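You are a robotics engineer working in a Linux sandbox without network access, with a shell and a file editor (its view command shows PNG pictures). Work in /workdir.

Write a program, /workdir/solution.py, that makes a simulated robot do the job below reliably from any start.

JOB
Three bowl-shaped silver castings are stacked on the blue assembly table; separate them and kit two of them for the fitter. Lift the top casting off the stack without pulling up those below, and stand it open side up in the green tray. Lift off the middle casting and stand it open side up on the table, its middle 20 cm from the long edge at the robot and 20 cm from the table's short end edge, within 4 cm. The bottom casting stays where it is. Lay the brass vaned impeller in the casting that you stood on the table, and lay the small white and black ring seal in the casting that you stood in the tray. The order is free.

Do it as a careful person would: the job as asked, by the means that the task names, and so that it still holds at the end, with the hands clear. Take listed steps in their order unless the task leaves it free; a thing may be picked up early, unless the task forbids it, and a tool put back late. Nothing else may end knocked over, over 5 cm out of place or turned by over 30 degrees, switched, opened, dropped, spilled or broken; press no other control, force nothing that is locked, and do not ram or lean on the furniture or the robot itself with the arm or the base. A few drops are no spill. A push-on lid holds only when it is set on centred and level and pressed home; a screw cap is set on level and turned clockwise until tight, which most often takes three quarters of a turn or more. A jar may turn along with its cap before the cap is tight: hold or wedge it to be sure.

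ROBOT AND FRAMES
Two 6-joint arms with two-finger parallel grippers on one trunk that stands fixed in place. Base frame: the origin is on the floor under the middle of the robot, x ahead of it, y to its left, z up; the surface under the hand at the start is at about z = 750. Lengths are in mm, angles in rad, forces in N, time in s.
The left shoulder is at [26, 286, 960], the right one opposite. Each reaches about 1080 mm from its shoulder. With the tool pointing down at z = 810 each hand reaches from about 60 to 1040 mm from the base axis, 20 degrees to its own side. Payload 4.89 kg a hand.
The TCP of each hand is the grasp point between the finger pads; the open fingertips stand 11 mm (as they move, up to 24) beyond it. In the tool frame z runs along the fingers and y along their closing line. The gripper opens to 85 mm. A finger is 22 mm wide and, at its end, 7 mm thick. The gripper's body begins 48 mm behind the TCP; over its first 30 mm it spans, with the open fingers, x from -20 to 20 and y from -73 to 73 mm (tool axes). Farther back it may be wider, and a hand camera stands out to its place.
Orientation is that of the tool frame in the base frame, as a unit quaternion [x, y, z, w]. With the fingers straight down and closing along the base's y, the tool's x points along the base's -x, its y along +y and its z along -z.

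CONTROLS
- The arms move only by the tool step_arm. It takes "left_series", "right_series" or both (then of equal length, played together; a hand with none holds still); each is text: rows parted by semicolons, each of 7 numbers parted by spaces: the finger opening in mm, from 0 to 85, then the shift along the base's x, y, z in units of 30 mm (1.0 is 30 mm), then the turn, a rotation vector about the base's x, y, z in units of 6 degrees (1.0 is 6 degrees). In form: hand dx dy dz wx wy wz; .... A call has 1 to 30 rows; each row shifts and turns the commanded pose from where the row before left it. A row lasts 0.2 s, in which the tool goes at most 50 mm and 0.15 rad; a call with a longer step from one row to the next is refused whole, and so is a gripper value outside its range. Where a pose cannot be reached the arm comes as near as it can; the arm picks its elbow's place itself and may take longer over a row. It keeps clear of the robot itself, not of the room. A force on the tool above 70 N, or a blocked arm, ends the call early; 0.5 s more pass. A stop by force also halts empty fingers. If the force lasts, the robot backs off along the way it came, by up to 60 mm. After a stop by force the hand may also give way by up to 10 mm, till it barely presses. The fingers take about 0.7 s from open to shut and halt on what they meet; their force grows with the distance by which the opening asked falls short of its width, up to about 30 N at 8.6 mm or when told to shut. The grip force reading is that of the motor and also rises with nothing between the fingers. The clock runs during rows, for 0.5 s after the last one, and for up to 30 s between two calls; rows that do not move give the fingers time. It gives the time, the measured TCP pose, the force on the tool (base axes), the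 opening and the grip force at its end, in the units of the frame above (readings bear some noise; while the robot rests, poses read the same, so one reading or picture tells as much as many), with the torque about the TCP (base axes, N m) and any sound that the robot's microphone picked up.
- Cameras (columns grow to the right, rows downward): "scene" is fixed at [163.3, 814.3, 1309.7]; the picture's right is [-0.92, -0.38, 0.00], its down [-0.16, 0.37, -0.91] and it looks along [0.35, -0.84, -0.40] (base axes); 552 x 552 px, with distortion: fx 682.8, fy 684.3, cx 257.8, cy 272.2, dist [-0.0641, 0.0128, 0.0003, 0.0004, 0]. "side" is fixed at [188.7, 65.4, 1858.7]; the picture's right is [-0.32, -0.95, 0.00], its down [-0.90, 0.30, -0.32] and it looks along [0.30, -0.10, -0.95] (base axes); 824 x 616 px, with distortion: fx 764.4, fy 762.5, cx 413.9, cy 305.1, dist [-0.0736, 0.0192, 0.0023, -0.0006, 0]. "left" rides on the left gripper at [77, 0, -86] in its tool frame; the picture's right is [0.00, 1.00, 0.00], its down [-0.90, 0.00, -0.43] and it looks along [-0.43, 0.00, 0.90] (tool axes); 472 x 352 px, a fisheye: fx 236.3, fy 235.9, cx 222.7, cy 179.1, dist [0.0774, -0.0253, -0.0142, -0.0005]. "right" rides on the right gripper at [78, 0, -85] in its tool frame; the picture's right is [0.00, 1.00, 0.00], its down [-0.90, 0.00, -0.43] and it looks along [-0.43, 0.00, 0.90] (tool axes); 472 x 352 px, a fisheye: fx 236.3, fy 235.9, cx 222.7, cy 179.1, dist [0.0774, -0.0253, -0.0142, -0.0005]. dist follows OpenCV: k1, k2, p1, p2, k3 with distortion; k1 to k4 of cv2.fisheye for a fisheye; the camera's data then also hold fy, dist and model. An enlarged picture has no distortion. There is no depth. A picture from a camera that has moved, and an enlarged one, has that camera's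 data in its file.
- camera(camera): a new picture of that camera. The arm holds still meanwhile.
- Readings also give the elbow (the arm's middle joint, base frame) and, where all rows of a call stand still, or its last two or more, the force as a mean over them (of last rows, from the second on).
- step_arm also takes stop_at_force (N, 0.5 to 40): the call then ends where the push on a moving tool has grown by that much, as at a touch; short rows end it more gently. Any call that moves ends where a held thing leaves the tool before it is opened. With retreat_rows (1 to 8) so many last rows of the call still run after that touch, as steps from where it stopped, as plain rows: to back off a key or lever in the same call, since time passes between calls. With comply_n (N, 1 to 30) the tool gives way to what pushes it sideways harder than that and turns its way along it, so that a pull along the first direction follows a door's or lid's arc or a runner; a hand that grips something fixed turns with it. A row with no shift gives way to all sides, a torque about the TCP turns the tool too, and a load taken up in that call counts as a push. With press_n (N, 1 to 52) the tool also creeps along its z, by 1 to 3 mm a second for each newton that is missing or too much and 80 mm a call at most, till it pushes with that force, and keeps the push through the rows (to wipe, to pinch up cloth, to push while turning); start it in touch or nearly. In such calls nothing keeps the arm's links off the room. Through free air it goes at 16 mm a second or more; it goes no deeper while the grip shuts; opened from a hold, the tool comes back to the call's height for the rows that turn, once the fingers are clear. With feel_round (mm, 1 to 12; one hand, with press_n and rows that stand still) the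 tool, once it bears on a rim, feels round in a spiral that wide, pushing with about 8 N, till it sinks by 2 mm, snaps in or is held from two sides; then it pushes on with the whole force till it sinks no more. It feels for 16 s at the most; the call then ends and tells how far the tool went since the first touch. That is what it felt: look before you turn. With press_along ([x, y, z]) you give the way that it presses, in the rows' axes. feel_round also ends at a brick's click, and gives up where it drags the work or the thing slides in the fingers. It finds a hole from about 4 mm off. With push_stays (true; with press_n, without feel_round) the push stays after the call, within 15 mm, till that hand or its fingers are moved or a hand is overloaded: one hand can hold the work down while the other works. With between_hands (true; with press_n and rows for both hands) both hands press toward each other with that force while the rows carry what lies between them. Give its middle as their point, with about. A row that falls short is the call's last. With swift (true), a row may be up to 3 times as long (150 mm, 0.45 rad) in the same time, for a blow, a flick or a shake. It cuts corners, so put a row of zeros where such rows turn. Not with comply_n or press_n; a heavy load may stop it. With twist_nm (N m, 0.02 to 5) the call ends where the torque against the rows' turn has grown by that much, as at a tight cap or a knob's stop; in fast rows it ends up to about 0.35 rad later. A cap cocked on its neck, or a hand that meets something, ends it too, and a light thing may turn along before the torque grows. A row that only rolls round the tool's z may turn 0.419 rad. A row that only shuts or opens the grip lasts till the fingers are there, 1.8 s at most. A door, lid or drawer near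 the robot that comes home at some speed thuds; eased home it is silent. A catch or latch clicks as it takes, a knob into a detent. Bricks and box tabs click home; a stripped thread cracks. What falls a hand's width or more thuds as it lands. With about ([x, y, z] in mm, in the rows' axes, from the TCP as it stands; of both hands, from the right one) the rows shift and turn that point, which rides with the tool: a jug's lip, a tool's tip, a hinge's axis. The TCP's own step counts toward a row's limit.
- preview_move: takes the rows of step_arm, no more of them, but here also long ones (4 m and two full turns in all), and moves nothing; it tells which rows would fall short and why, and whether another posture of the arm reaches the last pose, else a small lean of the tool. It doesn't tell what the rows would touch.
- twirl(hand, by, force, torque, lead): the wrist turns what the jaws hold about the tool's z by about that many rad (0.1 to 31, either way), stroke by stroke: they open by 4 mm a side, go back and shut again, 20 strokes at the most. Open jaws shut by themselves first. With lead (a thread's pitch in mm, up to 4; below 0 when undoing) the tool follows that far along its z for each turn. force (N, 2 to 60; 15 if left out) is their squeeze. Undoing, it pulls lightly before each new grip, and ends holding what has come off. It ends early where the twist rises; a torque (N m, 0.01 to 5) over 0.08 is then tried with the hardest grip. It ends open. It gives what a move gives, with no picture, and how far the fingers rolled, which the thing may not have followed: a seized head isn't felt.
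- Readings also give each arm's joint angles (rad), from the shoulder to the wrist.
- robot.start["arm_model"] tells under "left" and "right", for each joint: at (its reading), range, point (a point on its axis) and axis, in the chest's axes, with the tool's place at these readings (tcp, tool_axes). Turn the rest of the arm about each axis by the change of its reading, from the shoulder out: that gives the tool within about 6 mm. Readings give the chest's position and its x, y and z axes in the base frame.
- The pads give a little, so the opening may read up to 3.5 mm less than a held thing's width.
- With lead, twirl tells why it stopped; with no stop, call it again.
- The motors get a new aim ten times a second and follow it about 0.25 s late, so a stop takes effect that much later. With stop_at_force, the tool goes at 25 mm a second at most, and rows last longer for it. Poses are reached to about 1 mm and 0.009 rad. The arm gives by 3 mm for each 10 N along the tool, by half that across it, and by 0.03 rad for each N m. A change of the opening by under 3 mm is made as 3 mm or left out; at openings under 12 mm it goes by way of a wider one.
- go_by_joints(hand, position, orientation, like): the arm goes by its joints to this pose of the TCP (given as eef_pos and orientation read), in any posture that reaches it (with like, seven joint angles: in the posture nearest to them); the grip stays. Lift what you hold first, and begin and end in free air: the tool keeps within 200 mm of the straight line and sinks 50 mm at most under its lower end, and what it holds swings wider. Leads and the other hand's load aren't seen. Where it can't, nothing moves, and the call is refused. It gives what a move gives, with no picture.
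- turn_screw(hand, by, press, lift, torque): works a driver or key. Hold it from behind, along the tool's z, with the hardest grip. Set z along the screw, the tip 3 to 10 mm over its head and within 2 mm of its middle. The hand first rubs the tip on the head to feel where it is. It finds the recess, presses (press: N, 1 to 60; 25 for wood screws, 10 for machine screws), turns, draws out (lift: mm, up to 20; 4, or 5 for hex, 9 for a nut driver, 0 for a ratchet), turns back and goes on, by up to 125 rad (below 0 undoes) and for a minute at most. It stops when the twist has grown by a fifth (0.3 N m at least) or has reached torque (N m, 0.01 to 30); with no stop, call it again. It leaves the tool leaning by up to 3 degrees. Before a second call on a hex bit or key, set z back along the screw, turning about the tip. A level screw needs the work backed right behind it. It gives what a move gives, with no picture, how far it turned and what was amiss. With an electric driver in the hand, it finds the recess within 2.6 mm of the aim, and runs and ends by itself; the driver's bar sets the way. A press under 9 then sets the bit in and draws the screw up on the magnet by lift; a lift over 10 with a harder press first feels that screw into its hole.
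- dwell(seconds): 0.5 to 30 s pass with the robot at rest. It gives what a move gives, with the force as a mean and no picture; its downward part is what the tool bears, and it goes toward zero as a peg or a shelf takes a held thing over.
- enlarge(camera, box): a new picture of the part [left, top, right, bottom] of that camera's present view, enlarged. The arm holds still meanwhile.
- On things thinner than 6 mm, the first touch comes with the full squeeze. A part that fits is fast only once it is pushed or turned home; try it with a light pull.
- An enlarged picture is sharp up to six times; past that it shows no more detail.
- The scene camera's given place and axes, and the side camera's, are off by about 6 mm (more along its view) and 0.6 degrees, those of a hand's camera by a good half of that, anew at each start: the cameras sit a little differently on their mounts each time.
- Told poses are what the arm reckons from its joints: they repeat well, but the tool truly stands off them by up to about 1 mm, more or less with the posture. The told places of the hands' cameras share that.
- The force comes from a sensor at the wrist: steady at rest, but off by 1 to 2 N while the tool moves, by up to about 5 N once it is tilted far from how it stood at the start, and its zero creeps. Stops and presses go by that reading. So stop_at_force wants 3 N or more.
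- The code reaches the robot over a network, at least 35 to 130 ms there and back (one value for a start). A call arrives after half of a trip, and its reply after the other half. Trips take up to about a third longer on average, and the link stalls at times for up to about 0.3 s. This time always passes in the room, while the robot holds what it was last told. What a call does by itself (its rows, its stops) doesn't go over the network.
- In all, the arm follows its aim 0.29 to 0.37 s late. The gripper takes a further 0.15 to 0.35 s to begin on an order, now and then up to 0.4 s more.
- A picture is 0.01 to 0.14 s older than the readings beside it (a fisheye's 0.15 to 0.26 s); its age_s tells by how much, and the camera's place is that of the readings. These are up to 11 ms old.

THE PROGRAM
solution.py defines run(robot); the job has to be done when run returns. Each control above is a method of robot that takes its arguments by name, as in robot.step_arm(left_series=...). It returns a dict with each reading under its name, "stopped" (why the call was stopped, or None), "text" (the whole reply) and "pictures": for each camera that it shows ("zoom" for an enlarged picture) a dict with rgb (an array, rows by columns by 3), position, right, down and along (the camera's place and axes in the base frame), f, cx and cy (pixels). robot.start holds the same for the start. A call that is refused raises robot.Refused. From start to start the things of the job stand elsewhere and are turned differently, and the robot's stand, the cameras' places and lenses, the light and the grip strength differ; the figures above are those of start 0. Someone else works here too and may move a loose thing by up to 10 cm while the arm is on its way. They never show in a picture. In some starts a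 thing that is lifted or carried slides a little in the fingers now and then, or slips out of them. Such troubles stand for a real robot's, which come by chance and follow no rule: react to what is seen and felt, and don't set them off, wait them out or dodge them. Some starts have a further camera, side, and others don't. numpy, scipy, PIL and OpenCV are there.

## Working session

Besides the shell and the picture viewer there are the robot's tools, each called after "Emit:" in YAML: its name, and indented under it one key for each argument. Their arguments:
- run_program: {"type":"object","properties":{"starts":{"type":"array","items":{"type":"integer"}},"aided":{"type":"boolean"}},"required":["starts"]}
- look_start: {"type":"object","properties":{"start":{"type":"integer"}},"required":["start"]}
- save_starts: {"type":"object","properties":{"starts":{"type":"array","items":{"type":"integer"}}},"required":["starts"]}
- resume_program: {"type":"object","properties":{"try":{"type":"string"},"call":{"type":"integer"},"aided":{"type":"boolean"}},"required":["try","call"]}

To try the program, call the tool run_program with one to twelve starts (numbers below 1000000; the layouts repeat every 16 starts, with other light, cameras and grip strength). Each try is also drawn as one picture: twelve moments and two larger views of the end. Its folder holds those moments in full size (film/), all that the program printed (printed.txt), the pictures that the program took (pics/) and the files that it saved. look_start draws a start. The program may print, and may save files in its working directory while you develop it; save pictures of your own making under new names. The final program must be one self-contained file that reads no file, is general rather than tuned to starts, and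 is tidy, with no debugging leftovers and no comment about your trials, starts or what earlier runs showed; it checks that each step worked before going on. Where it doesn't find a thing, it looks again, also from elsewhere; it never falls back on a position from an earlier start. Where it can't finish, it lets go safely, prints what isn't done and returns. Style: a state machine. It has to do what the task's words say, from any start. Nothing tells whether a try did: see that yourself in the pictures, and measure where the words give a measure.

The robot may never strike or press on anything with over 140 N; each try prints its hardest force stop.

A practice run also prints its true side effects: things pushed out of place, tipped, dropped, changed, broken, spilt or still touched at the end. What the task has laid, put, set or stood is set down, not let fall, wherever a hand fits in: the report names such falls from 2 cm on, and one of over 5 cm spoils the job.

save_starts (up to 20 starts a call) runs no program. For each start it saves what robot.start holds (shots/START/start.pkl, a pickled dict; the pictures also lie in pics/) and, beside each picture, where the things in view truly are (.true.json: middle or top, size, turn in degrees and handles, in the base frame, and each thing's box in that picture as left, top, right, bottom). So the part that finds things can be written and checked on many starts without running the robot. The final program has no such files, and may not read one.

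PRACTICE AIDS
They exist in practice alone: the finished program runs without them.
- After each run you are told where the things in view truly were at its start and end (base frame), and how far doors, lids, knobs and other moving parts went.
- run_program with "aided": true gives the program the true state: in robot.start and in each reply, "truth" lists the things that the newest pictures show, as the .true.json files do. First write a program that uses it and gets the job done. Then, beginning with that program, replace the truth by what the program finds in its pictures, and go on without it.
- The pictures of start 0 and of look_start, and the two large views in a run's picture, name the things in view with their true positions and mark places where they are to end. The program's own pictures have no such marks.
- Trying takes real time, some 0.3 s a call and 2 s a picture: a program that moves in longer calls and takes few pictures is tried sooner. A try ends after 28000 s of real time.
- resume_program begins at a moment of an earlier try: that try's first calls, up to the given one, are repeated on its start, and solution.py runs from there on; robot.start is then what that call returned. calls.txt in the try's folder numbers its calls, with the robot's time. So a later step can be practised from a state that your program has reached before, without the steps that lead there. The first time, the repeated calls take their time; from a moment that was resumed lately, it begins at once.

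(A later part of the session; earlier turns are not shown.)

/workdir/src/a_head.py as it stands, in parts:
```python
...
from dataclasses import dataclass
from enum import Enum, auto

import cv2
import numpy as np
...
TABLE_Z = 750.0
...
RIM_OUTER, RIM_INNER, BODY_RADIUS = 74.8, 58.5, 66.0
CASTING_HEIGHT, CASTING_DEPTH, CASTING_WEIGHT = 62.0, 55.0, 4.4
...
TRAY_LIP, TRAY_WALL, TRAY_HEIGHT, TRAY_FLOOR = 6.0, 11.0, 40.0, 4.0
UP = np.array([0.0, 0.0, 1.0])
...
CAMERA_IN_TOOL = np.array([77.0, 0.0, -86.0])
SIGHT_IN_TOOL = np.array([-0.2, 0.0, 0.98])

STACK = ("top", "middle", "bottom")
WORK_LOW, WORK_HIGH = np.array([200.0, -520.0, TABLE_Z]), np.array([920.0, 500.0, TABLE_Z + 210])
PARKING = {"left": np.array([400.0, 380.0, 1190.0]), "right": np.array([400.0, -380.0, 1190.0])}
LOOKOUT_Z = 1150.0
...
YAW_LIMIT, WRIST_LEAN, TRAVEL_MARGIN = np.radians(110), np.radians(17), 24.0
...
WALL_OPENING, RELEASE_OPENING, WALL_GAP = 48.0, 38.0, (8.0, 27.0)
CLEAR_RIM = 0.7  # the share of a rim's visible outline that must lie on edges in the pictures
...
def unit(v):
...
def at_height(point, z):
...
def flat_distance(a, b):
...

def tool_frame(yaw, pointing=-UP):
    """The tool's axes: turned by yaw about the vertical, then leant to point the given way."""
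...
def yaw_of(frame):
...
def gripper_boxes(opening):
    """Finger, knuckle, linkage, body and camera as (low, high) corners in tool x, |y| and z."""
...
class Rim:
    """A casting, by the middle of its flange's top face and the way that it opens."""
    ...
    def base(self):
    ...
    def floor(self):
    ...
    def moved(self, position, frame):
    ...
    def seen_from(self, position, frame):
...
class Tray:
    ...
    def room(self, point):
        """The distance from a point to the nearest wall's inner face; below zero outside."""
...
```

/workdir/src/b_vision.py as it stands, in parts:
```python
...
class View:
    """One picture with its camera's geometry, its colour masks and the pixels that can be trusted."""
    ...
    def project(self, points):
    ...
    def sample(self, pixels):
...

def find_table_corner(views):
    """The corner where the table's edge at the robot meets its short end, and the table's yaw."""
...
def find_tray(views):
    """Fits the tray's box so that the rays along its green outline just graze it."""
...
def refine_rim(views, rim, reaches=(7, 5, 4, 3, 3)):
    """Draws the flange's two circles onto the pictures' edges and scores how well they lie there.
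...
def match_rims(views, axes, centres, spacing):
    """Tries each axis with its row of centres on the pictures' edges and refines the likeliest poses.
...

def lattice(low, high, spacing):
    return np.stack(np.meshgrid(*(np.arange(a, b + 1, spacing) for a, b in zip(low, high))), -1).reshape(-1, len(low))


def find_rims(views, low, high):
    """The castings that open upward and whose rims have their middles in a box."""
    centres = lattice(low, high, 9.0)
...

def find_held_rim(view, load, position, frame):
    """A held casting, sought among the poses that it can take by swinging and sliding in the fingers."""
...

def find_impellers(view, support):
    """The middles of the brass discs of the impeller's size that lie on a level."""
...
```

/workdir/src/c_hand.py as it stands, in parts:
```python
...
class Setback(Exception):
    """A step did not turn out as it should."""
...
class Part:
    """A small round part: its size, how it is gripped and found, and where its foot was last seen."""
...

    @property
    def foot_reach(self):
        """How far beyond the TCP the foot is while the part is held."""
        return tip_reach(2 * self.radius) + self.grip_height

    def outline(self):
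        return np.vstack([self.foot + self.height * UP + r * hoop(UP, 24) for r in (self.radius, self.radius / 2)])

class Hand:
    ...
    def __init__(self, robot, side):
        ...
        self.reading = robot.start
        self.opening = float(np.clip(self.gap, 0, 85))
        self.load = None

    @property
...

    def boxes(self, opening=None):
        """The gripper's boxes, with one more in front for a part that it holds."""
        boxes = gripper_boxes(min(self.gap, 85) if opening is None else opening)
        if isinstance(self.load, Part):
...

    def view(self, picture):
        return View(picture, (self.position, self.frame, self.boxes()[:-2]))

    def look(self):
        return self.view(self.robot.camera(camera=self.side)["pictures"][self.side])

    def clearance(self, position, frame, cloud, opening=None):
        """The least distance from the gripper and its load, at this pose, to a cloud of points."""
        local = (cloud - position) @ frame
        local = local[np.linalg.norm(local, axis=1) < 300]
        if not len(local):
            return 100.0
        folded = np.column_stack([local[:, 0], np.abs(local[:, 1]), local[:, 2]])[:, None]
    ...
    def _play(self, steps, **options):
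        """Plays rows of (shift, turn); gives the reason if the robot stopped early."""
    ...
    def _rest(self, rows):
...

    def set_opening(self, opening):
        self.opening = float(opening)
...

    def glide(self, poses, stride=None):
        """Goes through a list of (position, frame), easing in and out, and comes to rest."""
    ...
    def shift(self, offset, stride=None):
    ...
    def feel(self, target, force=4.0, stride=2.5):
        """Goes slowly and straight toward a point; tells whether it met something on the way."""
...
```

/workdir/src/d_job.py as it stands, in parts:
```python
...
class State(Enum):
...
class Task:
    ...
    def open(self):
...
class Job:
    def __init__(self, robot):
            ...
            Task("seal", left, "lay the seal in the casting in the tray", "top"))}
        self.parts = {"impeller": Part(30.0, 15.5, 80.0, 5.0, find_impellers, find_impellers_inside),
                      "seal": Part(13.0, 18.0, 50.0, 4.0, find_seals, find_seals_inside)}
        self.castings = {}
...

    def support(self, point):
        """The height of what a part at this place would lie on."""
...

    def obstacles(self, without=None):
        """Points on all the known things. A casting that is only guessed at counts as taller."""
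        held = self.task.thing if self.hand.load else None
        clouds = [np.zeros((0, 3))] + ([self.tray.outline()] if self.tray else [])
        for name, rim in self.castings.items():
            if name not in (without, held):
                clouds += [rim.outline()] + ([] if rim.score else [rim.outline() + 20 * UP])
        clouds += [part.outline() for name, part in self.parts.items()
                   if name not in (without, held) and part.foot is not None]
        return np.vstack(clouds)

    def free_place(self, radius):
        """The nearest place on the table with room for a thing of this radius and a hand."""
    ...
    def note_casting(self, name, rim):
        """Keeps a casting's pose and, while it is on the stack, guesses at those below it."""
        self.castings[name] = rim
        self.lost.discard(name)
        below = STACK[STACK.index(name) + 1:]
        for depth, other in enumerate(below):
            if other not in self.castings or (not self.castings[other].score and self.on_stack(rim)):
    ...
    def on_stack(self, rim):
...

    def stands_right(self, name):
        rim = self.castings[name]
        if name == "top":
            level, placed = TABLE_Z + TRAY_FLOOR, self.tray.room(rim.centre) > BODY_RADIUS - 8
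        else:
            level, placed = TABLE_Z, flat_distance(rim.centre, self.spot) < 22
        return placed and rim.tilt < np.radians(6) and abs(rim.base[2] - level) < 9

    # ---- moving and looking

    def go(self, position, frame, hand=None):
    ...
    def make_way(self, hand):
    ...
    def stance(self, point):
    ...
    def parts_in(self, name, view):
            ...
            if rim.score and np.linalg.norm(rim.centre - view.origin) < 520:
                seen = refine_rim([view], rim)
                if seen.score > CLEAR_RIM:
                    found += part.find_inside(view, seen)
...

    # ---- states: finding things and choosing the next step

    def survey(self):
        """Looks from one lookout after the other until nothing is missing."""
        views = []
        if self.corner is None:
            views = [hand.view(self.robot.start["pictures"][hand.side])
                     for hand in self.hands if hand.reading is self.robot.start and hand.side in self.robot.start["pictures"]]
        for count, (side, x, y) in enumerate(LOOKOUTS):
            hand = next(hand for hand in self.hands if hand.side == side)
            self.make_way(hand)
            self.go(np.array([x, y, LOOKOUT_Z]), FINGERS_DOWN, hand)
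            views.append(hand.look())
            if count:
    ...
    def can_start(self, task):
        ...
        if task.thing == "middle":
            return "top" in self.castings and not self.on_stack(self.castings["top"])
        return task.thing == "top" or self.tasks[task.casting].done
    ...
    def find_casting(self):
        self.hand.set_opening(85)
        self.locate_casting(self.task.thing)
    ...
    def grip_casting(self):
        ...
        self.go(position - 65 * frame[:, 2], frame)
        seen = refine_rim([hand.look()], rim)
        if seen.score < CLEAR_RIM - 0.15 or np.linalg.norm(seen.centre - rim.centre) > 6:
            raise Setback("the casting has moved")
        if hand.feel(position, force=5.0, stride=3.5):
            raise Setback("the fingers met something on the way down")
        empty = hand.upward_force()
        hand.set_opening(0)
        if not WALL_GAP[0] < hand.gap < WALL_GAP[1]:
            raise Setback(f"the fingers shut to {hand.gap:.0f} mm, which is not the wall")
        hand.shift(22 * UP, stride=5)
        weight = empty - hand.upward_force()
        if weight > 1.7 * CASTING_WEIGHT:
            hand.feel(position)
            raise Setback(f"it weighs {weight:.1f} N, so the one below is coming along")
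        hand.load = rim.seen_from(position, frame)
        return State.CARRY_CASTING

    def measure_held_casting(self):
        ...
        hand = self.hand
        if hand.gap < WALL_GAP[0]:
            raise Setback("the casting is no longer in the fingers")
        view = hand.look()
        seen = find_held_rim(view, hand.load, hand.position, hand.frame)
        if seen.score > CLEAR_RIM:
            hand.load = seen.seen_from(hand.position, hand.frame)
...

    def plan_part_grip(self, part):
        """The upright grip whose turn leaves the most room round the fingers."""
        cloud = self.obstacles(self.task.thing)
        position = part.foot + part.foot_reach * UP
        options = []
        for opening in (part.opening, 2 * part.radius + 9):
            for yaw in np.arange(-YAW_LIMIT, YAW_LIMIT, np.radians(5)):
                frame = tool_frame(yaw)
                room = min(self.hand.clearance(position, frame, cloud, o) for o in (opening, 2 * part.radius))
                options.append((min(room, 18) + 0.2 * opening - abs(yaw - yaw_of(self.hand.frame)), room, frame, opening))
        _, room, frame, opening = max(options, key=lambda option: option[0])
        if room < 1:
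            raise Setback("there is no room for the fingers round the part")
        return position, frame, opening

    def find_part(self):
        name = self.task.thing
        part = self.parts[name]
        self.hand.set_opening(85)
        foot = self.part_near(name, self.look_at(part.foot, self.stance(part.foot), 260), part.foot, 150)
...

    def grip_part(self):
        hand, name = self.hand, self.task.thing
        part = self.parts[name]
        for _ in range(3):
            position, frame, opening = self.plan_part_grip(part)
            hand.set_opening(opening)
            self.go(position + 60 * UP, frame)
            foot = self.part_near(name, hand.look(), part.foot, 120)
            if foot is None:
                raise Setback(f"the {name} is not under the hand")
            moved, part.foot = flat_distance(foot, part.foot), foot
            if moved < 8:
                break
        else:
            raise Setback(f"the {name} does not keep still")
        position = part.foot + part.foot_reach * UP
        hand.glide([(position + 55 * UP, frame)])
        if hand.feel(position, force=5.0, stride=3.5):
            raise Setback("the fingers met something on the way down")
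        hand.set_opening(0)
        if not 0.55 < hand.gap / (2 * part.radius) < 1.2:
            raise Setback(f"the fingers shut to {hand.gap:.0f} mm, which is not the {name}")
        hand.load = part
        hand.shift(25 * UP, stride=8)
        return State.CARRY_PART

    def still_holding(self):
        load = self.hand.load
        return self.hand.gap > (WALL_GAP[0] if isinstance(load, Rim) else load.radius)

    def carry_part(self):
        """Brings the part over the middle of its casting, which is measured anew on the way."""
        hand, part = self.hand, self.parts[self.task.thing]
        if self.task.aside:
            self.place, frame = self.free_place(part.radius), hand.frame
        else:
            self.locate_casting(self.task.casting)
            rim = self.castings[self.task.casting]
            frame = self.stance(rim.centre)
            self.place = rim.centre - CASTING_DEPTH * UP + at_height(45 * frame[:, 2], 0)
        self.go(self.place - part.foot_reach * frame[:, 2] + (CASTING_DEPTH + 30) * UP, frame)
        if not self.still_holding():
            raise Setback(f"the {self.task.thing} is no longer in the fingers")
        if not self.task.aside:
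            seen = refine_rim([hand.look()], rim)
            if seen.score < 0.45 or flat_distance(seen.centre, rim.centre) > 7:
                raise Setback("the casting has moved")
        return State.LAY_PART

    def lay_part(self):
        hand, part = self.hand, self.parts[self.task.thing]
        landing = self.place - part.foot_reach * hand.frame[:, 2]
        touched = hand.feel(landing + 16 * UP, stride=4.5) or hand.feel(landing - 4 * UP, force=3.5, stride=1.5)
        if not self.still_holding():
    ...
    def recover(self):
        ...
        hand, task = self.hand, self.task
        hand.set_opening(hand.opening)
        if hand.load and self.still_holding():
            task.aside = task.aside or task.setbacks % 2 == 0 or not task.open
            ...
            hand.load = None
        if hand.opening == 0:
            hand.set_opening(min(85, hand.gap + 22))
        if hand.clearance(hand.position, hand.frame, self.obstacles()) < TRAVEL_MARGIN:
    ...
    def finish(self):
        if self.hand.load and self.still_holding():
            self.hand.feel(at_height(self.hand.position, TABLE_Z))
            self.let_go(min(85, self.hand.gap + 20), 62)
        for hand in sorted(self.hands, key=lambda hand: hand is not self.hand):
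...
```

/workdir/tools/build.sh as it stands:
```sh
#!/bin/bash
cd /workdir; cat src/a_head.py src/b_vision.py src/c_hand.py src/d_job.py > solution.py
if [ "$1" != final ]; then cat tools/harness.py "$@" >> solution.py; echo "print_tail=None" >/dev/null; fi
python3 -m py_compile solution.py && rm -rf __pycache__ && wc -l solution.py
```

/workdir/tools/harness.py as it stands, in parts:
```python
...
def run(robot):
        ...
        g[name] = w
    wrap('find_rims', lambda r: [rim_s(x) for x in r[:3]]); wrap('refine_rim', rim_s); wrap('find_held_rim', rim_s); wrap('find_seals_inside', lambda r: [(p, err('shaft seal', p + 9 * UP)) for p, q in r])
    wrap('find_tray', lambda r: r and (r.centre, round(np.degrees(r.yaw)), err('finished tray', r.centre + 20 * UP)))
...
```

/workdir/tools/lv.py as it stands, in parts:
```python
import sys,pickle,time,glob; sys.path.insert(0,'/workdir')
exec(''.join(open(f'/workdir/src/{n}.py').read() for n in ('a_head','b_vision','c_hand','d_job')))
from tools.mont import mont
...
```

View /workdir/v/a.png

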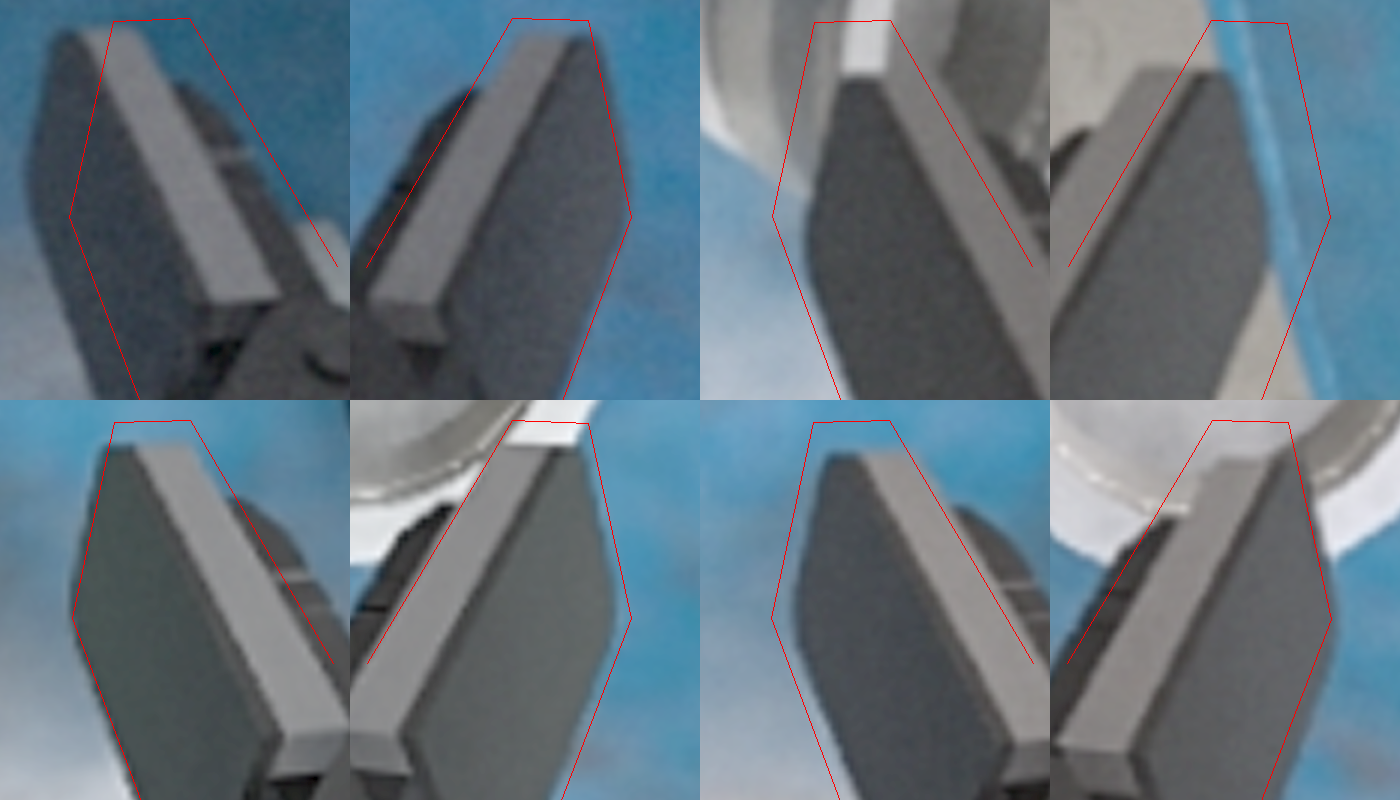

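```bash
cd /workdir && cat > tools/t_cal.py <<'E'
exec(open('/workdir/tools/lv.py').read())
import os,re
if not os.path.exists('v/cal.pkl'):
    D={}
    for d in sorted(glob.glob('runs/00[678]*')):
        run=d[5:]
        for f in sorted(glob.glob(d+'/view_*.pkl')):
            n=int(f[-7:-4]); v=load(run,n)
            if not v.fisheye or n==0: continue
            h='left' if glob.glob(f'{d}/pics/*') and abs(0)==0 and re.search(rf'#{n} cam left',open(d+('/log.txt' if os.path.exists(d+'/log.txt') else '/printed.txt')).read()) else 'right'
            r=D.setdefault((run,h),{'e':[],'open':[]})
            if len(v.tool[2])==3 and v.tool[2][0][0][1]>42: r['open'].append(n)
            for t in v.truth:
                if t['name'].startswith('vol') and t['tilt']<2 and t['centre'][2]<790:
                    c=np.array(t['centre'])+[0,0,31]
                    if 200<np.linalg.norm(c-v.origin)<275 and len(r['e'])<6:
                        q=find_rims([v],c-9,c+9)
                        if q and q[0].score>0.88 and q[0].tilt<0.1: r['e'].append((q[0].centre-c)@v.tool[1])
    pickle.dump(D,open('v/cal.pkl','wb'))
D=pickle.load(open('v/cal.pkl','rb'))
def fit(views,tip=9.0,half=42.5,thick=7.0,edges=(0,1,2,3)):
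    corners=np.array([[-11,half,tip-24],[-11,half,tip],[11,half,tip],[11,half+thick,tip],[11,half+thick,tip-12]])
    share=np.linspace(0.15,0.85,6)[:,None,None]
    pts=corners[:-1]+share*np.diff(corners,axis=0); tan=np.broadcast_to(unit(np.diff(corners,axis=0)),pts.shape)
    pts=pts[:,list(edges)].reshape(-1,3); tan=tan[:,list(edges)].reshape(-1,3)
    pts=np.vstack([pts,pts*[1,-1,1]]); tan=np.vstack([tan,tan*[1,-1,1]])
    best=np.zeros(3)
    for span,sp in ((15,1.0),(1,0.25)):
        E=best+lattice([-span]*3,[span-1+1e-3+sp]*3,sp); M=0
        for v in views:
            p,F,_=v.tool
            nrm=unit(v.project(p+(pts+tan)@F.T)-v.project(p+pts@F.T))[:,::-1]*[1,-1]
            px=v.project(p+(pts+E[:,None])@F.T)
            a,b=v.sample(px+nrm),v.sample(px-nrm)
            M=M+np.sqrt(np.linalg.norm(a-b,axis=-1)/((a+b).mean(-1)+60)).mean(1)
        best=E[M.argmax()]
    return best,M.max()/len(views)
R=[]
for (run,h),r in D.items():
    if not r['e']: continue
    e=np.mean(r['e'],0); t=time.time()
    f=[fit([load(run,n)]) for n in r['open'][:3]]; dt=(time.time()-t)/3
    R+=[x[0]-e for x in f]
    if '-v' in sys.argv: print(run[4:],h[0],e,'|',*[x[0]-e for x in f],'%.2f'%min(x[1] for x in f))
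print(np.median(R,0),np.std(R,0),np.abs(R-np.median(R,0)).max(0),dt)
E
python3 tools/t_cal.py -v
```

```text
Traceback (most recent call last):
  File "/workdir/tools/t_cal.py", line 42, in <module>
    f=[fit([load(run,n)]) for n in r['open'][:3]]; dt=(time.time()-t)/3
       ~~~^^^^^^^^^^^^^^^
  File "/workdir/tools/t_cal.py", line 34, in fit
    a,b=v.sample(px+nrm),v.sample(px-nrm)
        ~~~~~~~~^^^^^^^^
  File "<string>", line 229, in sample
cv2.error: OpenCV(4.12.0) /io/opencv/modules/imgproc/src/imgwarp.cpp:1713: error: (-215:Assertion failed) dst.cols < SHRT_MAX && dst.rows < SHRT_MAX && src.cols < SHRT_MAX && src.rows < SHRT_MAX in function 'remap'
```

```bash
cd /workdir && sed -i 's/E=best+lattice(\[-span\]\*3,\[span-1+1e-3+sp\]\*3,sp)/E=best+sp*lattice([-span]*3,[span]*3,1)/; s/((15,1.0),(1,0.25))/((15,1.0),(4,0.25))/' tools/t_cal.py && sed -i 's/np.arange(a, b + 1, spacing)/np.arange(a, b + spacing \/ 2, spacing)/' src/b_vision.py && python3 tools/t_cal.py -v
```

```text
start0 r [5.2 1.1 3. ] | [ 0.3  0.7 -0.7] [-0.2  0.4 -0.2] [ 0.   0.4 -0.5] 0.42
start0 l [0.2 1.3 1.5] | [-1.7 -0.8  0.5] [-2.2 -0.8 -0.5] [-2.5 -0.8  0. ] 0.45
start1 r [6.8 0.9 1.3] | [-1.   0.4 -0.8] [-0.5 -0.1 -0.6] [-0.5  0.4 -1.3] 0.47
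start1 l [ 4.1 -0.7 -3.8] | [-1.6 -0.  -0.4] [-1.8 -0.3 -0.4] [-2.3 -0.5  0.1] 0.48
start2 r [ 3.5 -2.   5.8] | [-1.5 -0.2 -0.8] [-1.5  0.  -0.6] [-1.2  0.  -1.3] 0.42
start2 l [ 1.8  1.7 -0.8] | [-0.3  1.  -0.4] [-0.8  1.  -0.4] [-0.8  0.8 -0.9] 0.43
start3 r [3.2 1.8 2.8] | [-0.2 -0.8 -0.5] [ 0.1 -1.3 -0.8] [ 0.1 -0.8 -0.3] 0.44
start3 l [-2.7 -5.   4.1] | [-0.1  1.5  0.4] [ 0.2  1.2 -0.1] [ 0.4  1.  -0.4] 0.44
start6 r [ 7.  -0.5 -2.8] | [-1.2  1.7 -0.9] [-0.7  2.  -1.2] [-1.2  1.7 -1.2] 0.41
start6 l [ 0.5 -0.2 -0.6] | [ 1.3  2.9 -1.6] [ 0.8  2.4 -1.1] [ 0.3  2.7 -1.4] 0.48
start10 r [-0.8 -1.7  0.1] | [-0.2 -0.1 -0.6] [-0.2 -0.1 -0.3] [-0.2 -0.1 -0.6] 0.43
start10 l [-5.3 -4.3  8.3] | [ 0.6  2.3 -0.8] [ 0.3  2.1 -0.1] [ 0.3  2.1 -0.3] 0.44
start11 r [ 8.4 -1.3  0.7] | [-2.6  1.3 -0.9] [-2.4  0.8 -1.4] [-2.4  1.  -0.9] 0.41
start11 l [-1.8  0.4  3.4] | [-0.5  1.3  0.1] [-0.2  1.1  0.1] [-0.7  1.6 -0.6] 0.42
start12 r [-0.5 -0.9 -0.1] | [-1.2  0.2 -0.4] [-0.7  0.2 -1.1] [-1.   0.2 -0.6] 0.41
start12 l [-0.2 -2.8  3.8] | [ 0.2  1.3 -0.3] [-0.3  0.6 -1. ] [-0.3  1.1 -0.8] 0.41
start13 r [ 4.5 -0.9 -9.2] | [-1.  -0.3 -0.1] [-1.  -0.3 -0.3] [-0.7 -0.1 -0.3] 0.41
start13 l [ 1.3 -0.6  0.3] | [-2.3 -0.2 -0.3] [-2.3 -0.2  0.2] [-2.3 -0.2 -0. ] 0.48
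start14 r [-0.6 -0.3  2.6] | [-1.1  0.8 -1.1] [-0.9  0.8 -1.1] [-1.1  0.8 -0.6] 0.43
start14 l [ 0.7 -1.  -2.3] | [1.1 1.  0.3] [ 0.8  1.  -0.9] [ 0.8  0.5 -0.4] 0.43
start15 r [-2.8  2.1  6.6] | [-1.2 -0.1 -0.8] [-0.7  0.1 -1.3] [-0.7 -0.1 -1.3] 0.41
start15 l [-4.6 -1.5  2.5] | [-0.4  1.5 -0.7] [-1.1  1.5  0. ] [-0.6  1.8 -0.7] 0.45
start19 r [-0.4  0.4  0.9] | [-0.9  0.6 -0.9] [-0.9  0.4 -1.1] [-0.9  0.1 -0.6] 0.43
start19 l [0.1 0.3 3.1] | [-1.6 -0.  -0.1] [-2.3 -0.   0.1] [-2.3  0.5 -0.1] 0.43
start4 r [ 2.6 -2.6 -2.7] | [-1.1  0.9 -1. ] [-0.8  0.9 -1. ] [-1.1  0.9 -1. ] 0.43
start4 l [0.  1.8 0.4] | [-1.3 -0.3 -0.4] [-1.  -0.3 -0.7] [-1.  -0.6 -1.2] 0.44
start5 r [0.9 0.5 5.4] | [-1.9  0.5 -0.6] [-1.9  0.5 -0.6] [-1.7  0.5 -0.9] 0.44
start5 l [ 7.  -1.4 -4.4] | [-1.5  2.7 -1.6] [-2.   1.9 -1.4] [-2.   2.4 -1.6] 0.43
start7 r [-2.4 -2.7  3. ] | [-2.1  0.5 -1. ] [-2.1  0.5 -1. ] [-1.8  0.5 -1. ] 0.42
start7 l [0.  0.2 1.9] | [ 1.  -0.2  1.8] [-0.  -0.2 -0.2] [-0.   0.1 -0.2] 0.49
start8 r [-1.4 -0.   2.3] | [-0.4 -0.2 -0.8] [ 0.1  0.  -0.8] [ 0.1  0.5 -1. ] 0.42
start8 l [ 5.2 -3.  -3.6] | [0.3 1.2 0.4] [-0.9  1.  -1.1] [-0.9  1.  -0.9] 0.44
start9 r [ 2.5 -0.6  4.1] | [-0.5 -0.1 -0.4] [-0.5  0.1 -0.6] [-0.7  0.1 -0.6] 0.41
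start9 l [-0.9  4.6 -4.7] | [ 0.9 -0.4  0.4] [ 0.4 -0.9 -0.3] [ 0.4 -0.6  0.2] 0.44
[-0.8  0.5 -0.6] [0.9 0.9 0.5] [2.1 2.5 2.5] 0.25702977180480957
```

```bash
cd /workdir && python3 - <<'E'
def sub(s,a,b,n=1):
    assert s.count(a)>=1,a
    return s.replace(a,b) if n==0 else s.replace(a,b,n)
def between(s,a,b,new):
    i=s.index(a); j=s.index(b,i); return s[:i]+new+s[j:]
s=open('src/a_head.py').read()
s=sub(s,'''SIGHT_IN_TOOL = np.array([-0.2, 0.0, 0.98])
''','''SIGHT_IN_TOOL = np.array([-0.2, 0.0, 0.98])
WIDE_OPEN = 85.0
FINGERTIP_OUTLINE = np.array([[-11, 42.5, -15.5], [-11, 42.5, 8.5], [11, 42.5, 8.5], [11, 49.5, 8.5], [11, 49.5, -3.5]])
''')
s=sub(s,'''def tool_frame(''','''def lattice(low, high, spacing):
    lines = [np.arange(a, b + spacing / 2, spacing) for a, b in zip(low, high)]
    return np.stack(np.meshgrid(*lines), -1).reshape(-1, len(lines))


def tool_frame(''')
open('src/a_head.py','w').write(s)

s=open('src/b_vision.py').read()
s=between(s,'def lattice(','def find_rims(','')
s=sub(s,'''def find_table_corner(''','''def find_camera_error(view, position, frame):
    """How far a hand camera's told place is off, in the tool's axes, by where it sees the open fingertips."""
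    sides = np.diff(FINGERTIP_OUTLINE, axis=0)
    edges = np.array([FINGERTIP_OUTLINE[:-1] + share * sides + [0 * sides, unit(sides)] for share in np.linspace(0.15, 0.85, 6)])
    points, ahead = (position + np.vstack([*edges[:, end], *edges[:, end] * [1, -1, 1]]) @ frame.T for end in (0, 1))
    normals = unit(view.project(ahead) - view.project(points))[:, ::-1] * [1, -1]
    error = np.zeros(3)
    for reach, spacing in ((15.0, 1.0), (1.0, 0.25)):
        errors = error + lattice([-reach] * 3, [reach] * 3, spacing)
        pixels = view.project(points + (errors @ frame.T)[:, None])
        left, right = view.sample(pixels + normals), view.sample(pixels - normals)
        contrast = np.linalg.norm(left - right, axis=-1) / ((left + right).mean(-1) + 60)
        error = errors[np.sqrt(contrast).sum(1).argmax()]
    return error


def find_table_corner(''')
s=between(s,'def find_held_rim(','def find_impellers(','''def track_rim(view, rim, pivot=None, swings=Rotation.identity(1), reach=16.0):
    """A casting that may have shifted a little, and swung about a pivot in one of the given ways."""
    seen = refine_rim([view], rim)
    if seen.score > 0.85:
        return seen
    pivot = rim.centre if pivot is None else pivot
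    centres = pivot + swings.apply(rim.centre - pivot)[:, None] + lattice([-reach] * 3, [reach] * 3, 4.0)
    return max(match_rims([view], swings.apply(rim.axis.copy()), centres, 4.0) + [seen], key=lambda r: r.score)


''')
open('src/b_vision.py','w').write(s)

s=open('src/c_hand.py').read()
s=sub(s,'''        self.opening = float(np.clip(self.gap, 0, 85))
        self.load = None
''','''        self.opening = WIDE_OPEN
        self.load = self.camera_error = None
''')
s=sub(s,"gripper_boxes(min(self.gap, 85) if","gripper_boxes(min(self.gap, WIDE_OPEN) if")
s=between(s,'    def view(self, picture):','    def clearance(','''    def look(self):
        """A picture from the hand's camera. The first one, taken with open fingers, tells its true place."""
        picture = self.robot.camera(camera=self.side)["pictures"][self.side]
        if self.camera_error is None:
            self.camera_error = find_camera_error(View(picture), self.position, self.frame)
        origin = picture["position"] - self.frame @ self.camera_error
        return View({**picture, "position": origin}, (self.position, self.frame, self.boxes()[:-2]))

''')
s=between(s,'    def set_opening(','    def glide(','''    def settle(self):
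        self._play(self._rest(3))

    def set_opening(self, opening):
        opening = float(min(opening, WIDE_OPEN))
        if opening != self.opening:
            self.opening = opening
            self.settle()

    def upward_force(self):
        self.settle()
        return self.reading.get(f"{self.side}_mean force", self.reading[f"{self.side}_contact_force"])[2]

''')
s=sub(s,'''    def boxes(self''','''    @property
    def holding(self):
        return self.load is not None and self.gap > self.opening + 4

    def boxes(self''')
open('src/c_hand.py','w').write(s)

s=open('src/d_job.py').read()
s=sub(s,"Part(30.0, 15.5, 80.0, 5.0,","Part(30.0, 15.5, 80.0, 2.5,")
s=sub(s,"Part(13.0, 18.0, 50.0, 4.0,","Part(13.0, 18.0, 50.0, 3.0,")
s=sub(s,"set_opening(85)","set_opening(WIDE_OPEN)",0)
s=between(s,'''        views = []
        if self.corner is None:''','''        for count, (side, x, y)''','''        views = []
''')
s=sub(s,'''            self.make_way(hand)
            self.go(np.array([x, y, LOOKOUT_Z])''','''            self.make_way(hand)
            hand.set_opening(WIDE_OPEN)
            self.go(np.array([x, y, LOOKOUT_Z])''')
s=sub(s,'''        """Keeps a casting's pose and, while it is on the stack, guesses at those below it."""
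''','''        """Keeps a casting's pose and, while it is on the stack, guesses at those below it."""
        level = self.ground(rim.centre)
        if rim.tilt < np.radians(7) and abs(rim.base[2] - level) < 8:
            rim = Rim(at_height(rim.centre, level + CASTING_HEIGHT), UP, rim.score)
''')
s=between(s,'    def support(self, point):','    def obstacles(','''    def ground(self, point):
        return TABLE_Z + (TRAY_FLOOR if self.tray and self.tray.room(point) > 0 else 0)

    def support(self, point):
        """The height of what a part at this place would lie on."""
        floors = [rim.floor[2] for rim in self.castings.values() if flat_distance(point, rim.centre) < RIM_INNER]
        return max(floors, default=self.ground(point))

''')
s=between(s,'    def stands_right(','    # ---- moving and looking','''    def stands_right(self, name):
        rim = self.castings[name]
        if rim.tilt > 0 or rim.lowest > TABLE_Z + TRAY_FLOOR:
            return False
        if name == "top":
            return self.tray.room(rim.centre) > BODY_RADIUS - 10
        return flat_distance(rim.centre, self.spot) < 22

''')
s=between(s,'''        seen = refine_rim([hand.look()], rim)
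        if seen.score < CLEAR_RIM - 0.15''','''        if hand.feel(position, force=5.0''','''        seen = track_rim(hand.look(), rim)
        if seen.score < CLEAR_RIM or np.linalg.norm(seen.centre - rim.centre) > 6:
            raise Setback("the casting has moved")
''')
s=sub(s,'''        if hand.gap < WALL_GAP[0]:
            raise Setback("the casting is no longer in the fingers")
        view = hand.look()
        seen = find_held_rim(view, hand.load, hand.position, hand.frame)
''','''        self.check_hold()
        view = hand.look()
        swings = Rotation.from_rotvec(np.radians(lattice([-15, -40, 0], [15, 40, 0], 5.0)) @ hand.frame.T)
        seen = track_rim(view, hand.load.moved(hand.position, hand.frame), hand.position, swings, 12.0)
''')
s=sub(s,'''        if hand.gap < WALL_GAP[0]:
            raise Setback("the casting is no longer in the fingers")
''','''        self.check_hold()
''')
s=sub(s,'''    # ---- states: finding things''','''    def check_hold(self):
        if not self.hand.holding:
            raise Setback("it is no longer in the fingers")

    # ---- states: finding things''')
s=sub(s,'''        hand.set_opening(0)
        if not 0.55 < hand.gap / (2 * part.radius) < 1.2:''','''        hand.set_opening(part.squeeze)
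        if not part.squeeze + 4 < hand.gap < 2 * part.radius + 7:''')
s=between(s,'    def still_holding(self):','    def lay_part(self):','''    def carry_part(self):
        """Brings the part to just over its casting, and sees that the casting is still under it."""
        hand, task = self.hand, self.task
        part = self.parts[task.thing]
        if task.aside:
            self.hover_part(part, self.free_place(part.radius), hand.frame)
            return State.LAY_PART
        for _ in range(3):
            rim = self.castings[task.casting]
            frame = self.stance(rim.centre)
            self.hover_part(part, rim.floor + at_height(45 * frame[:, 2], 0), frame)
            seen = track_rim(hand.look(), rim)
            if seen.score > CLEAR_RIM and flat_distance(seen.centre, rim.centre) < 6:
                return State.LAY_PART
            self.locate_casting(task.casting)
        raise Setback("the casting does not keep still")

    def hover_part(self, part, place, frame):
        self.place = place
        self.go(place - part.foot_reach * frame[:, 2] + (CASTING_DEPTH + 28) * UP, frame)
        self.check_hold()

''')
s=sub(s,'''        if not self.still_holding():
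            raise Setback(f"the {self.task.thing} is no longer in the fingers")
''','''        self.check_hold()
''')
s=sub(s,'''        hand.set_opening(hand.opening)
        if hand.load and self.still_holding():''','''        hand.settle()
        if hand.holding:''')
s=sub(s,'''        if hand.opening == 0:
            hand.set_opening(min(85, hand.gap + 22))''','''        if hand.gap > hand.opening + 4:
            hand.set_opening(hand.gap + 16)''')
s=sub(s,"if self.hand.load and self.still_holding():","if self.hand.holding:")
s=sub(s,"self.let_go(min(85, self.hand.gap + 20), 62)","self.let_go(self.hand.gap + 20, 62)")
s=sub(s,"seen = refine_rim([view], rim)\n                if seen.score > CLEAR_RIM:","seen = refine_rim([view], rim)\n                if seen.score > CLEAR_RIM:")
open('src/d_job.py','w').write(s)
s=open('src/c_hand.py').read()
s=sub(s,'''    @property
    def foot_reach(self):''','''    @property
    def squeeze(self):
        """The opening that gives the full grip and yet keeps empty fingers off the table."""
        return 0.0 if self.radius < 20 else 2 * self.radius - 14

    @property
    def foot_reach(self):''')
open('src/c_hand.py','w').write(s)
s=open('tools/harness.py').read()
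s=s.replace("wrap('find_held_rim', rim_s)","wrap('track_rim', rim_s); wrap('find_camera_error', str)")
open('tools/harness.py','w').write(s)
E
tools/build.sh; python3 - <<'E'
exec(open('/workdir/tools/lv.py').read())
for d in sorted(glob.glob('runs/00[678]*')):
    run=d[5:]; V=[load(run,3),load(run,6)]; E=[find_camera_error(v,*v.tool[:2]) for v in V]
    V=[View({**v.raw,'position':v.origin-v.tool[1]@e},v.tool) for v,e in zip(V,E)]
    T=sum((load(run,n).truth for n in (0,3,6,22)if glob.glob(f'{d}/view_{n:03d}.pkl')),[]); g=lambda n:[t for t in T if t['name']==n and 'centre' in t]
    top=np.array(g('volute casting')[0]['centre']); c=find_table_corner(V); t=find_tray(V)
    print(run[4:],c and (c[0]-top-[-217,-425,0])[:2],t and g('finished tray') and (t.centre-g('finished tray')[0]['centre'])[:2],end=' | ')
E
```

```text
1364 solution.py
start0 [-3.8  4.2] [-1.8 -1. ] | start1 [0.1 1.6] [-0.9 -1.2] | start2 [-4.2  3.9] [-2.3 -4.4] | start3 [-5.7  5.3] [-0.8 -3.5] | start6 [ 0.6 -0.5] [-0.2 -2.3] | start10 [0.1 2.9] [-2.3 -1.7] | start11 [-0.2 -0.2] [-1.6 -2.9] | start12 [0.5 4.1] [-1.5 -0.6] | start13 [-0.8  4.9] [-1.8 -1.6] | start14 [1.9 4.2] [1.1 0.5] | start15 [-2.1  4.2] [-0.8 -3.5] | start19 [-0.7  1.6] [-2.2 -1.5] | start4 [0.6 0.3] [-1.8 -2.5] | start5 [-1.3  3.5] [-3.9 -1.6] | start7 [-0. -2.] [-0.1  0.9] | start8 [1.1 3.6] [0.3 0.2] | start9 [-1.  4.] [-1.1  0.7] | 
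```

```bash
cd /workdir && cat > tools/ed.py <<'E'
class F:
    def __init__(s,n): s.p=f'/workdir/src/{n}.py' if '/' not in n else n; s.s=open(s.p).read()
    def sub(s,a,b,n=1):
        assert s.s.count(a)>=1,a
        assert n==0 or s.s.count(a)==1,('many',a)
        s.s=s.s.replace(a,b); return s
    def between(s,a,b,new):
        i=s.s.index(a); j=s.s.index(b,i+1); s.s=s.s[:i]+new+s.s[j:]; return s
    def save(s): open(s.p,'w').write(s.s)
E
python3 - <<'E'
import sys; sys.path.insert(0,'/workdir')
from tools.ed import F
f=F('d_job')
f.sub('''        level = self.ground(rim.centre)
        if rim.tilt < np.radians(7) and abs(rim.base[2] - level) < 8:
            rim = Rim(at_height(rim.centre, level + CASTING_HEIGHT), UP, rim.score)
''','''        if self.stands_level(rim):
            rim = Rim(at_height(rim.centre, self.ground(rim.centre) + CASTING_HEIGHT), UP, rim.score)
''')
f.between('    def stands_right(','    # ---- moving and looking','''    def stands_level(self, rim):
        return rim.tilt < np.radians(7) and abs(rim.base[2] - self.ground(rim.centre)) < 8

    def stands_right(self, name):
        rim = self.castings[name]
        if name == "top":
            return self.stands_level(rim) and self.tray.room(rim.centre) > BODY_RADIUS - 10
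        return self.stands_level(rim) and flat_distance(rim.centre, self.spot) < 22

''')
f.between('    def obstacles(','    def free_place(','''    def obstacles(self, without=None):
        """Points on all the known things. A casting that is only guessed at counts as taller."""
        clouds = [np.zeros((0, 3))] + ([self.tray.outline()] if self.tray else [])
        for name, rim in self.castings.items():
            if name != without:
                clouds += [rim.outline()] + ([] if rim.score else [rim.outline() + 20 * UP])
        clouds += [part.outline() for name, part in self.parts.items() if name != without and part.foot is not None]
        return np.vstack(clouds)

''')
f.sub('''        hand.load = rim.seen_from(position, frame)
''','''        hand.load = self.castings.pop(name).seen_from(position, frame)
''')
f.sub('''        hand.shift(22 * UP, stride=5)
        weight = empty - hand.upward_force()
        if weight > 1.7 * CASTING_WEIGHT:
            hand.feel(position)
            raise Setback(f"it weighs {weight:.1f} N, so the one below is coming along")
''','''        hand.shift(22 * UP, stride=5)
        weight = empty - hand.upward_force()
        if weight > 1.75 * CASTING_WEIGHT:
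            hand.feel(position)
            raise Setback(f"it weighs {weight:.1f} N, so the one below is coming along")
''')
f.sub('''            return "top" in self.castings and not self.on_stack(self.castings["top"])''',
'''            return "middle" in self.castings and not ("top" in self.castings and self.on_stack(self.castings["top"]))''')
f.between('    def plan_part_grip(','    def find_part(','''    def plan_part_grip(self, part):
        """The grip that leaves the most room round the fingers; it leans only where it has to."""
        cloud = self.obstacles(self.task.thing)
        for leans in np.radians([0]), np.radians([-30, -15, 15, 30]):
            options = []
            for lean, yaw, opening in product(leans, np.arange(-YAW_LIMIT, YAW_LIMIT, np.radians(5)),
                                              (part.opening, 2 * part.radius + 8)):
                frame = tool_frame(yaw) @ Rotation.from_euler("y", lean).as_matrix()
                position = part.grip_point(part.foot, frame)
                room = min(self.hand.clearance(position - back * frame[:, 2], frame, cloud, width)
                           for back, width in ((0, opening), (0, 2 * part.radius), (30, opening)))
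                merit = min(room, 18) + 0.2 * opening - abs(yaw - yaw_of(self.hand.frame)) - 10 * abs(lean)
                if room > 1:
                    options.append((merit, frame, opening))
            if options:
                return max(options, key=lambda option: option[0])[1:]
        raise Setback("there is no room for the fingers round the part")

''')
f.between('    def grip_part(','    def carry_part(','''    def grip_part(self):
        hand, name = self.hand, self.task.thing
        part = self.parts[name]
        for _ in range(3):
            frame, opening = self.plan_part_grip(part)
            hand.set_opening(opening)
            self.go(part.grip_point(part.foot, frame) - 60 * frame[:, 2], frame)
            foot = self.part_near(name, hand.look(), part.foot, 120)
            if foot is None:
                raise Setback(f"the {name} is not under the hand")
            moved, part.foot = flat_distance(foot, part.foot), foot
            if moved < 8:
                break
        else:
            raise Setback(f"the {name} does not keep still")
        position = part.grip_point(part.foot, frame)
        hand.glide([(position - 55 * frame[:, 2], frame)])
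        if hand.feel(position, force=5.0, stride=3.5):
            raise Setback("the fingers met something on the way down")
        hand.set_opening(part.squeeze)
        if not part.squeeze + 4 < hand.gap < 2 * part.radius + 7:
            raise Setback(f"the fingers shut to {hand.gap:.0f} mm, which is not the {name}")
        way_out = self.way_out(part)
        hand.load, part.foot = part, None
        self.task.aside |= frame[2, 2] > -0.99
        hand.shift(way_out - 25 * frame[:, 2], stride=8)
        return State.CARRY_PART

    def way_out(self, part):
        """The sideways step that takes a part out from under a flange, or off a wall, as it is lifted."""
        offsets = (part.foot - self.obstacles(self.task.thing)) * [1, 1, 0]
        near = offsets[np.linalg.norm(offsets, axis=1) < part.radius + 4]
        return 12 * unit(near.sum(0))

''')
f.sub("self.go(place - part.foot_reach * frame[:, 2] + (CASTING_DEPTH + 28) * UP, frame)","self.go(part.grip_point(place, frame) + (CASTING_DEPTH + 28) * UP, frame)")
f.sub("landing = self.place - part.foot_reach * hand.frame[:, 2]","landing = part.grip_point(self.place, hand.frame)")
f.sub("hand.feel(landing - 4 * UP, force=3.5","hand.feel(landing - 5 * UP, force=3.5")
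f.save()
f=F('c_hand')
f.sub('''    def outline(self):
        return np.vstack([self.foot''','''    def grip_point(self, foot, frame):
        """Where the TCP is when it holds the part with its foot here; leaning fingers stay higher."""
        return foot - self.foot_reach * frame[:, 2] + 11 * abs(frame[2, 0]) * UP

    def outline(self):
        return np.vstack([self.foot''').save()
F('a_head').sub("from enum import Enum, auto\n","from enum import Enum, auto\nfrom itertools import product\n").save()
E
tools/build.sh
```

```text
1378 solution.py
```

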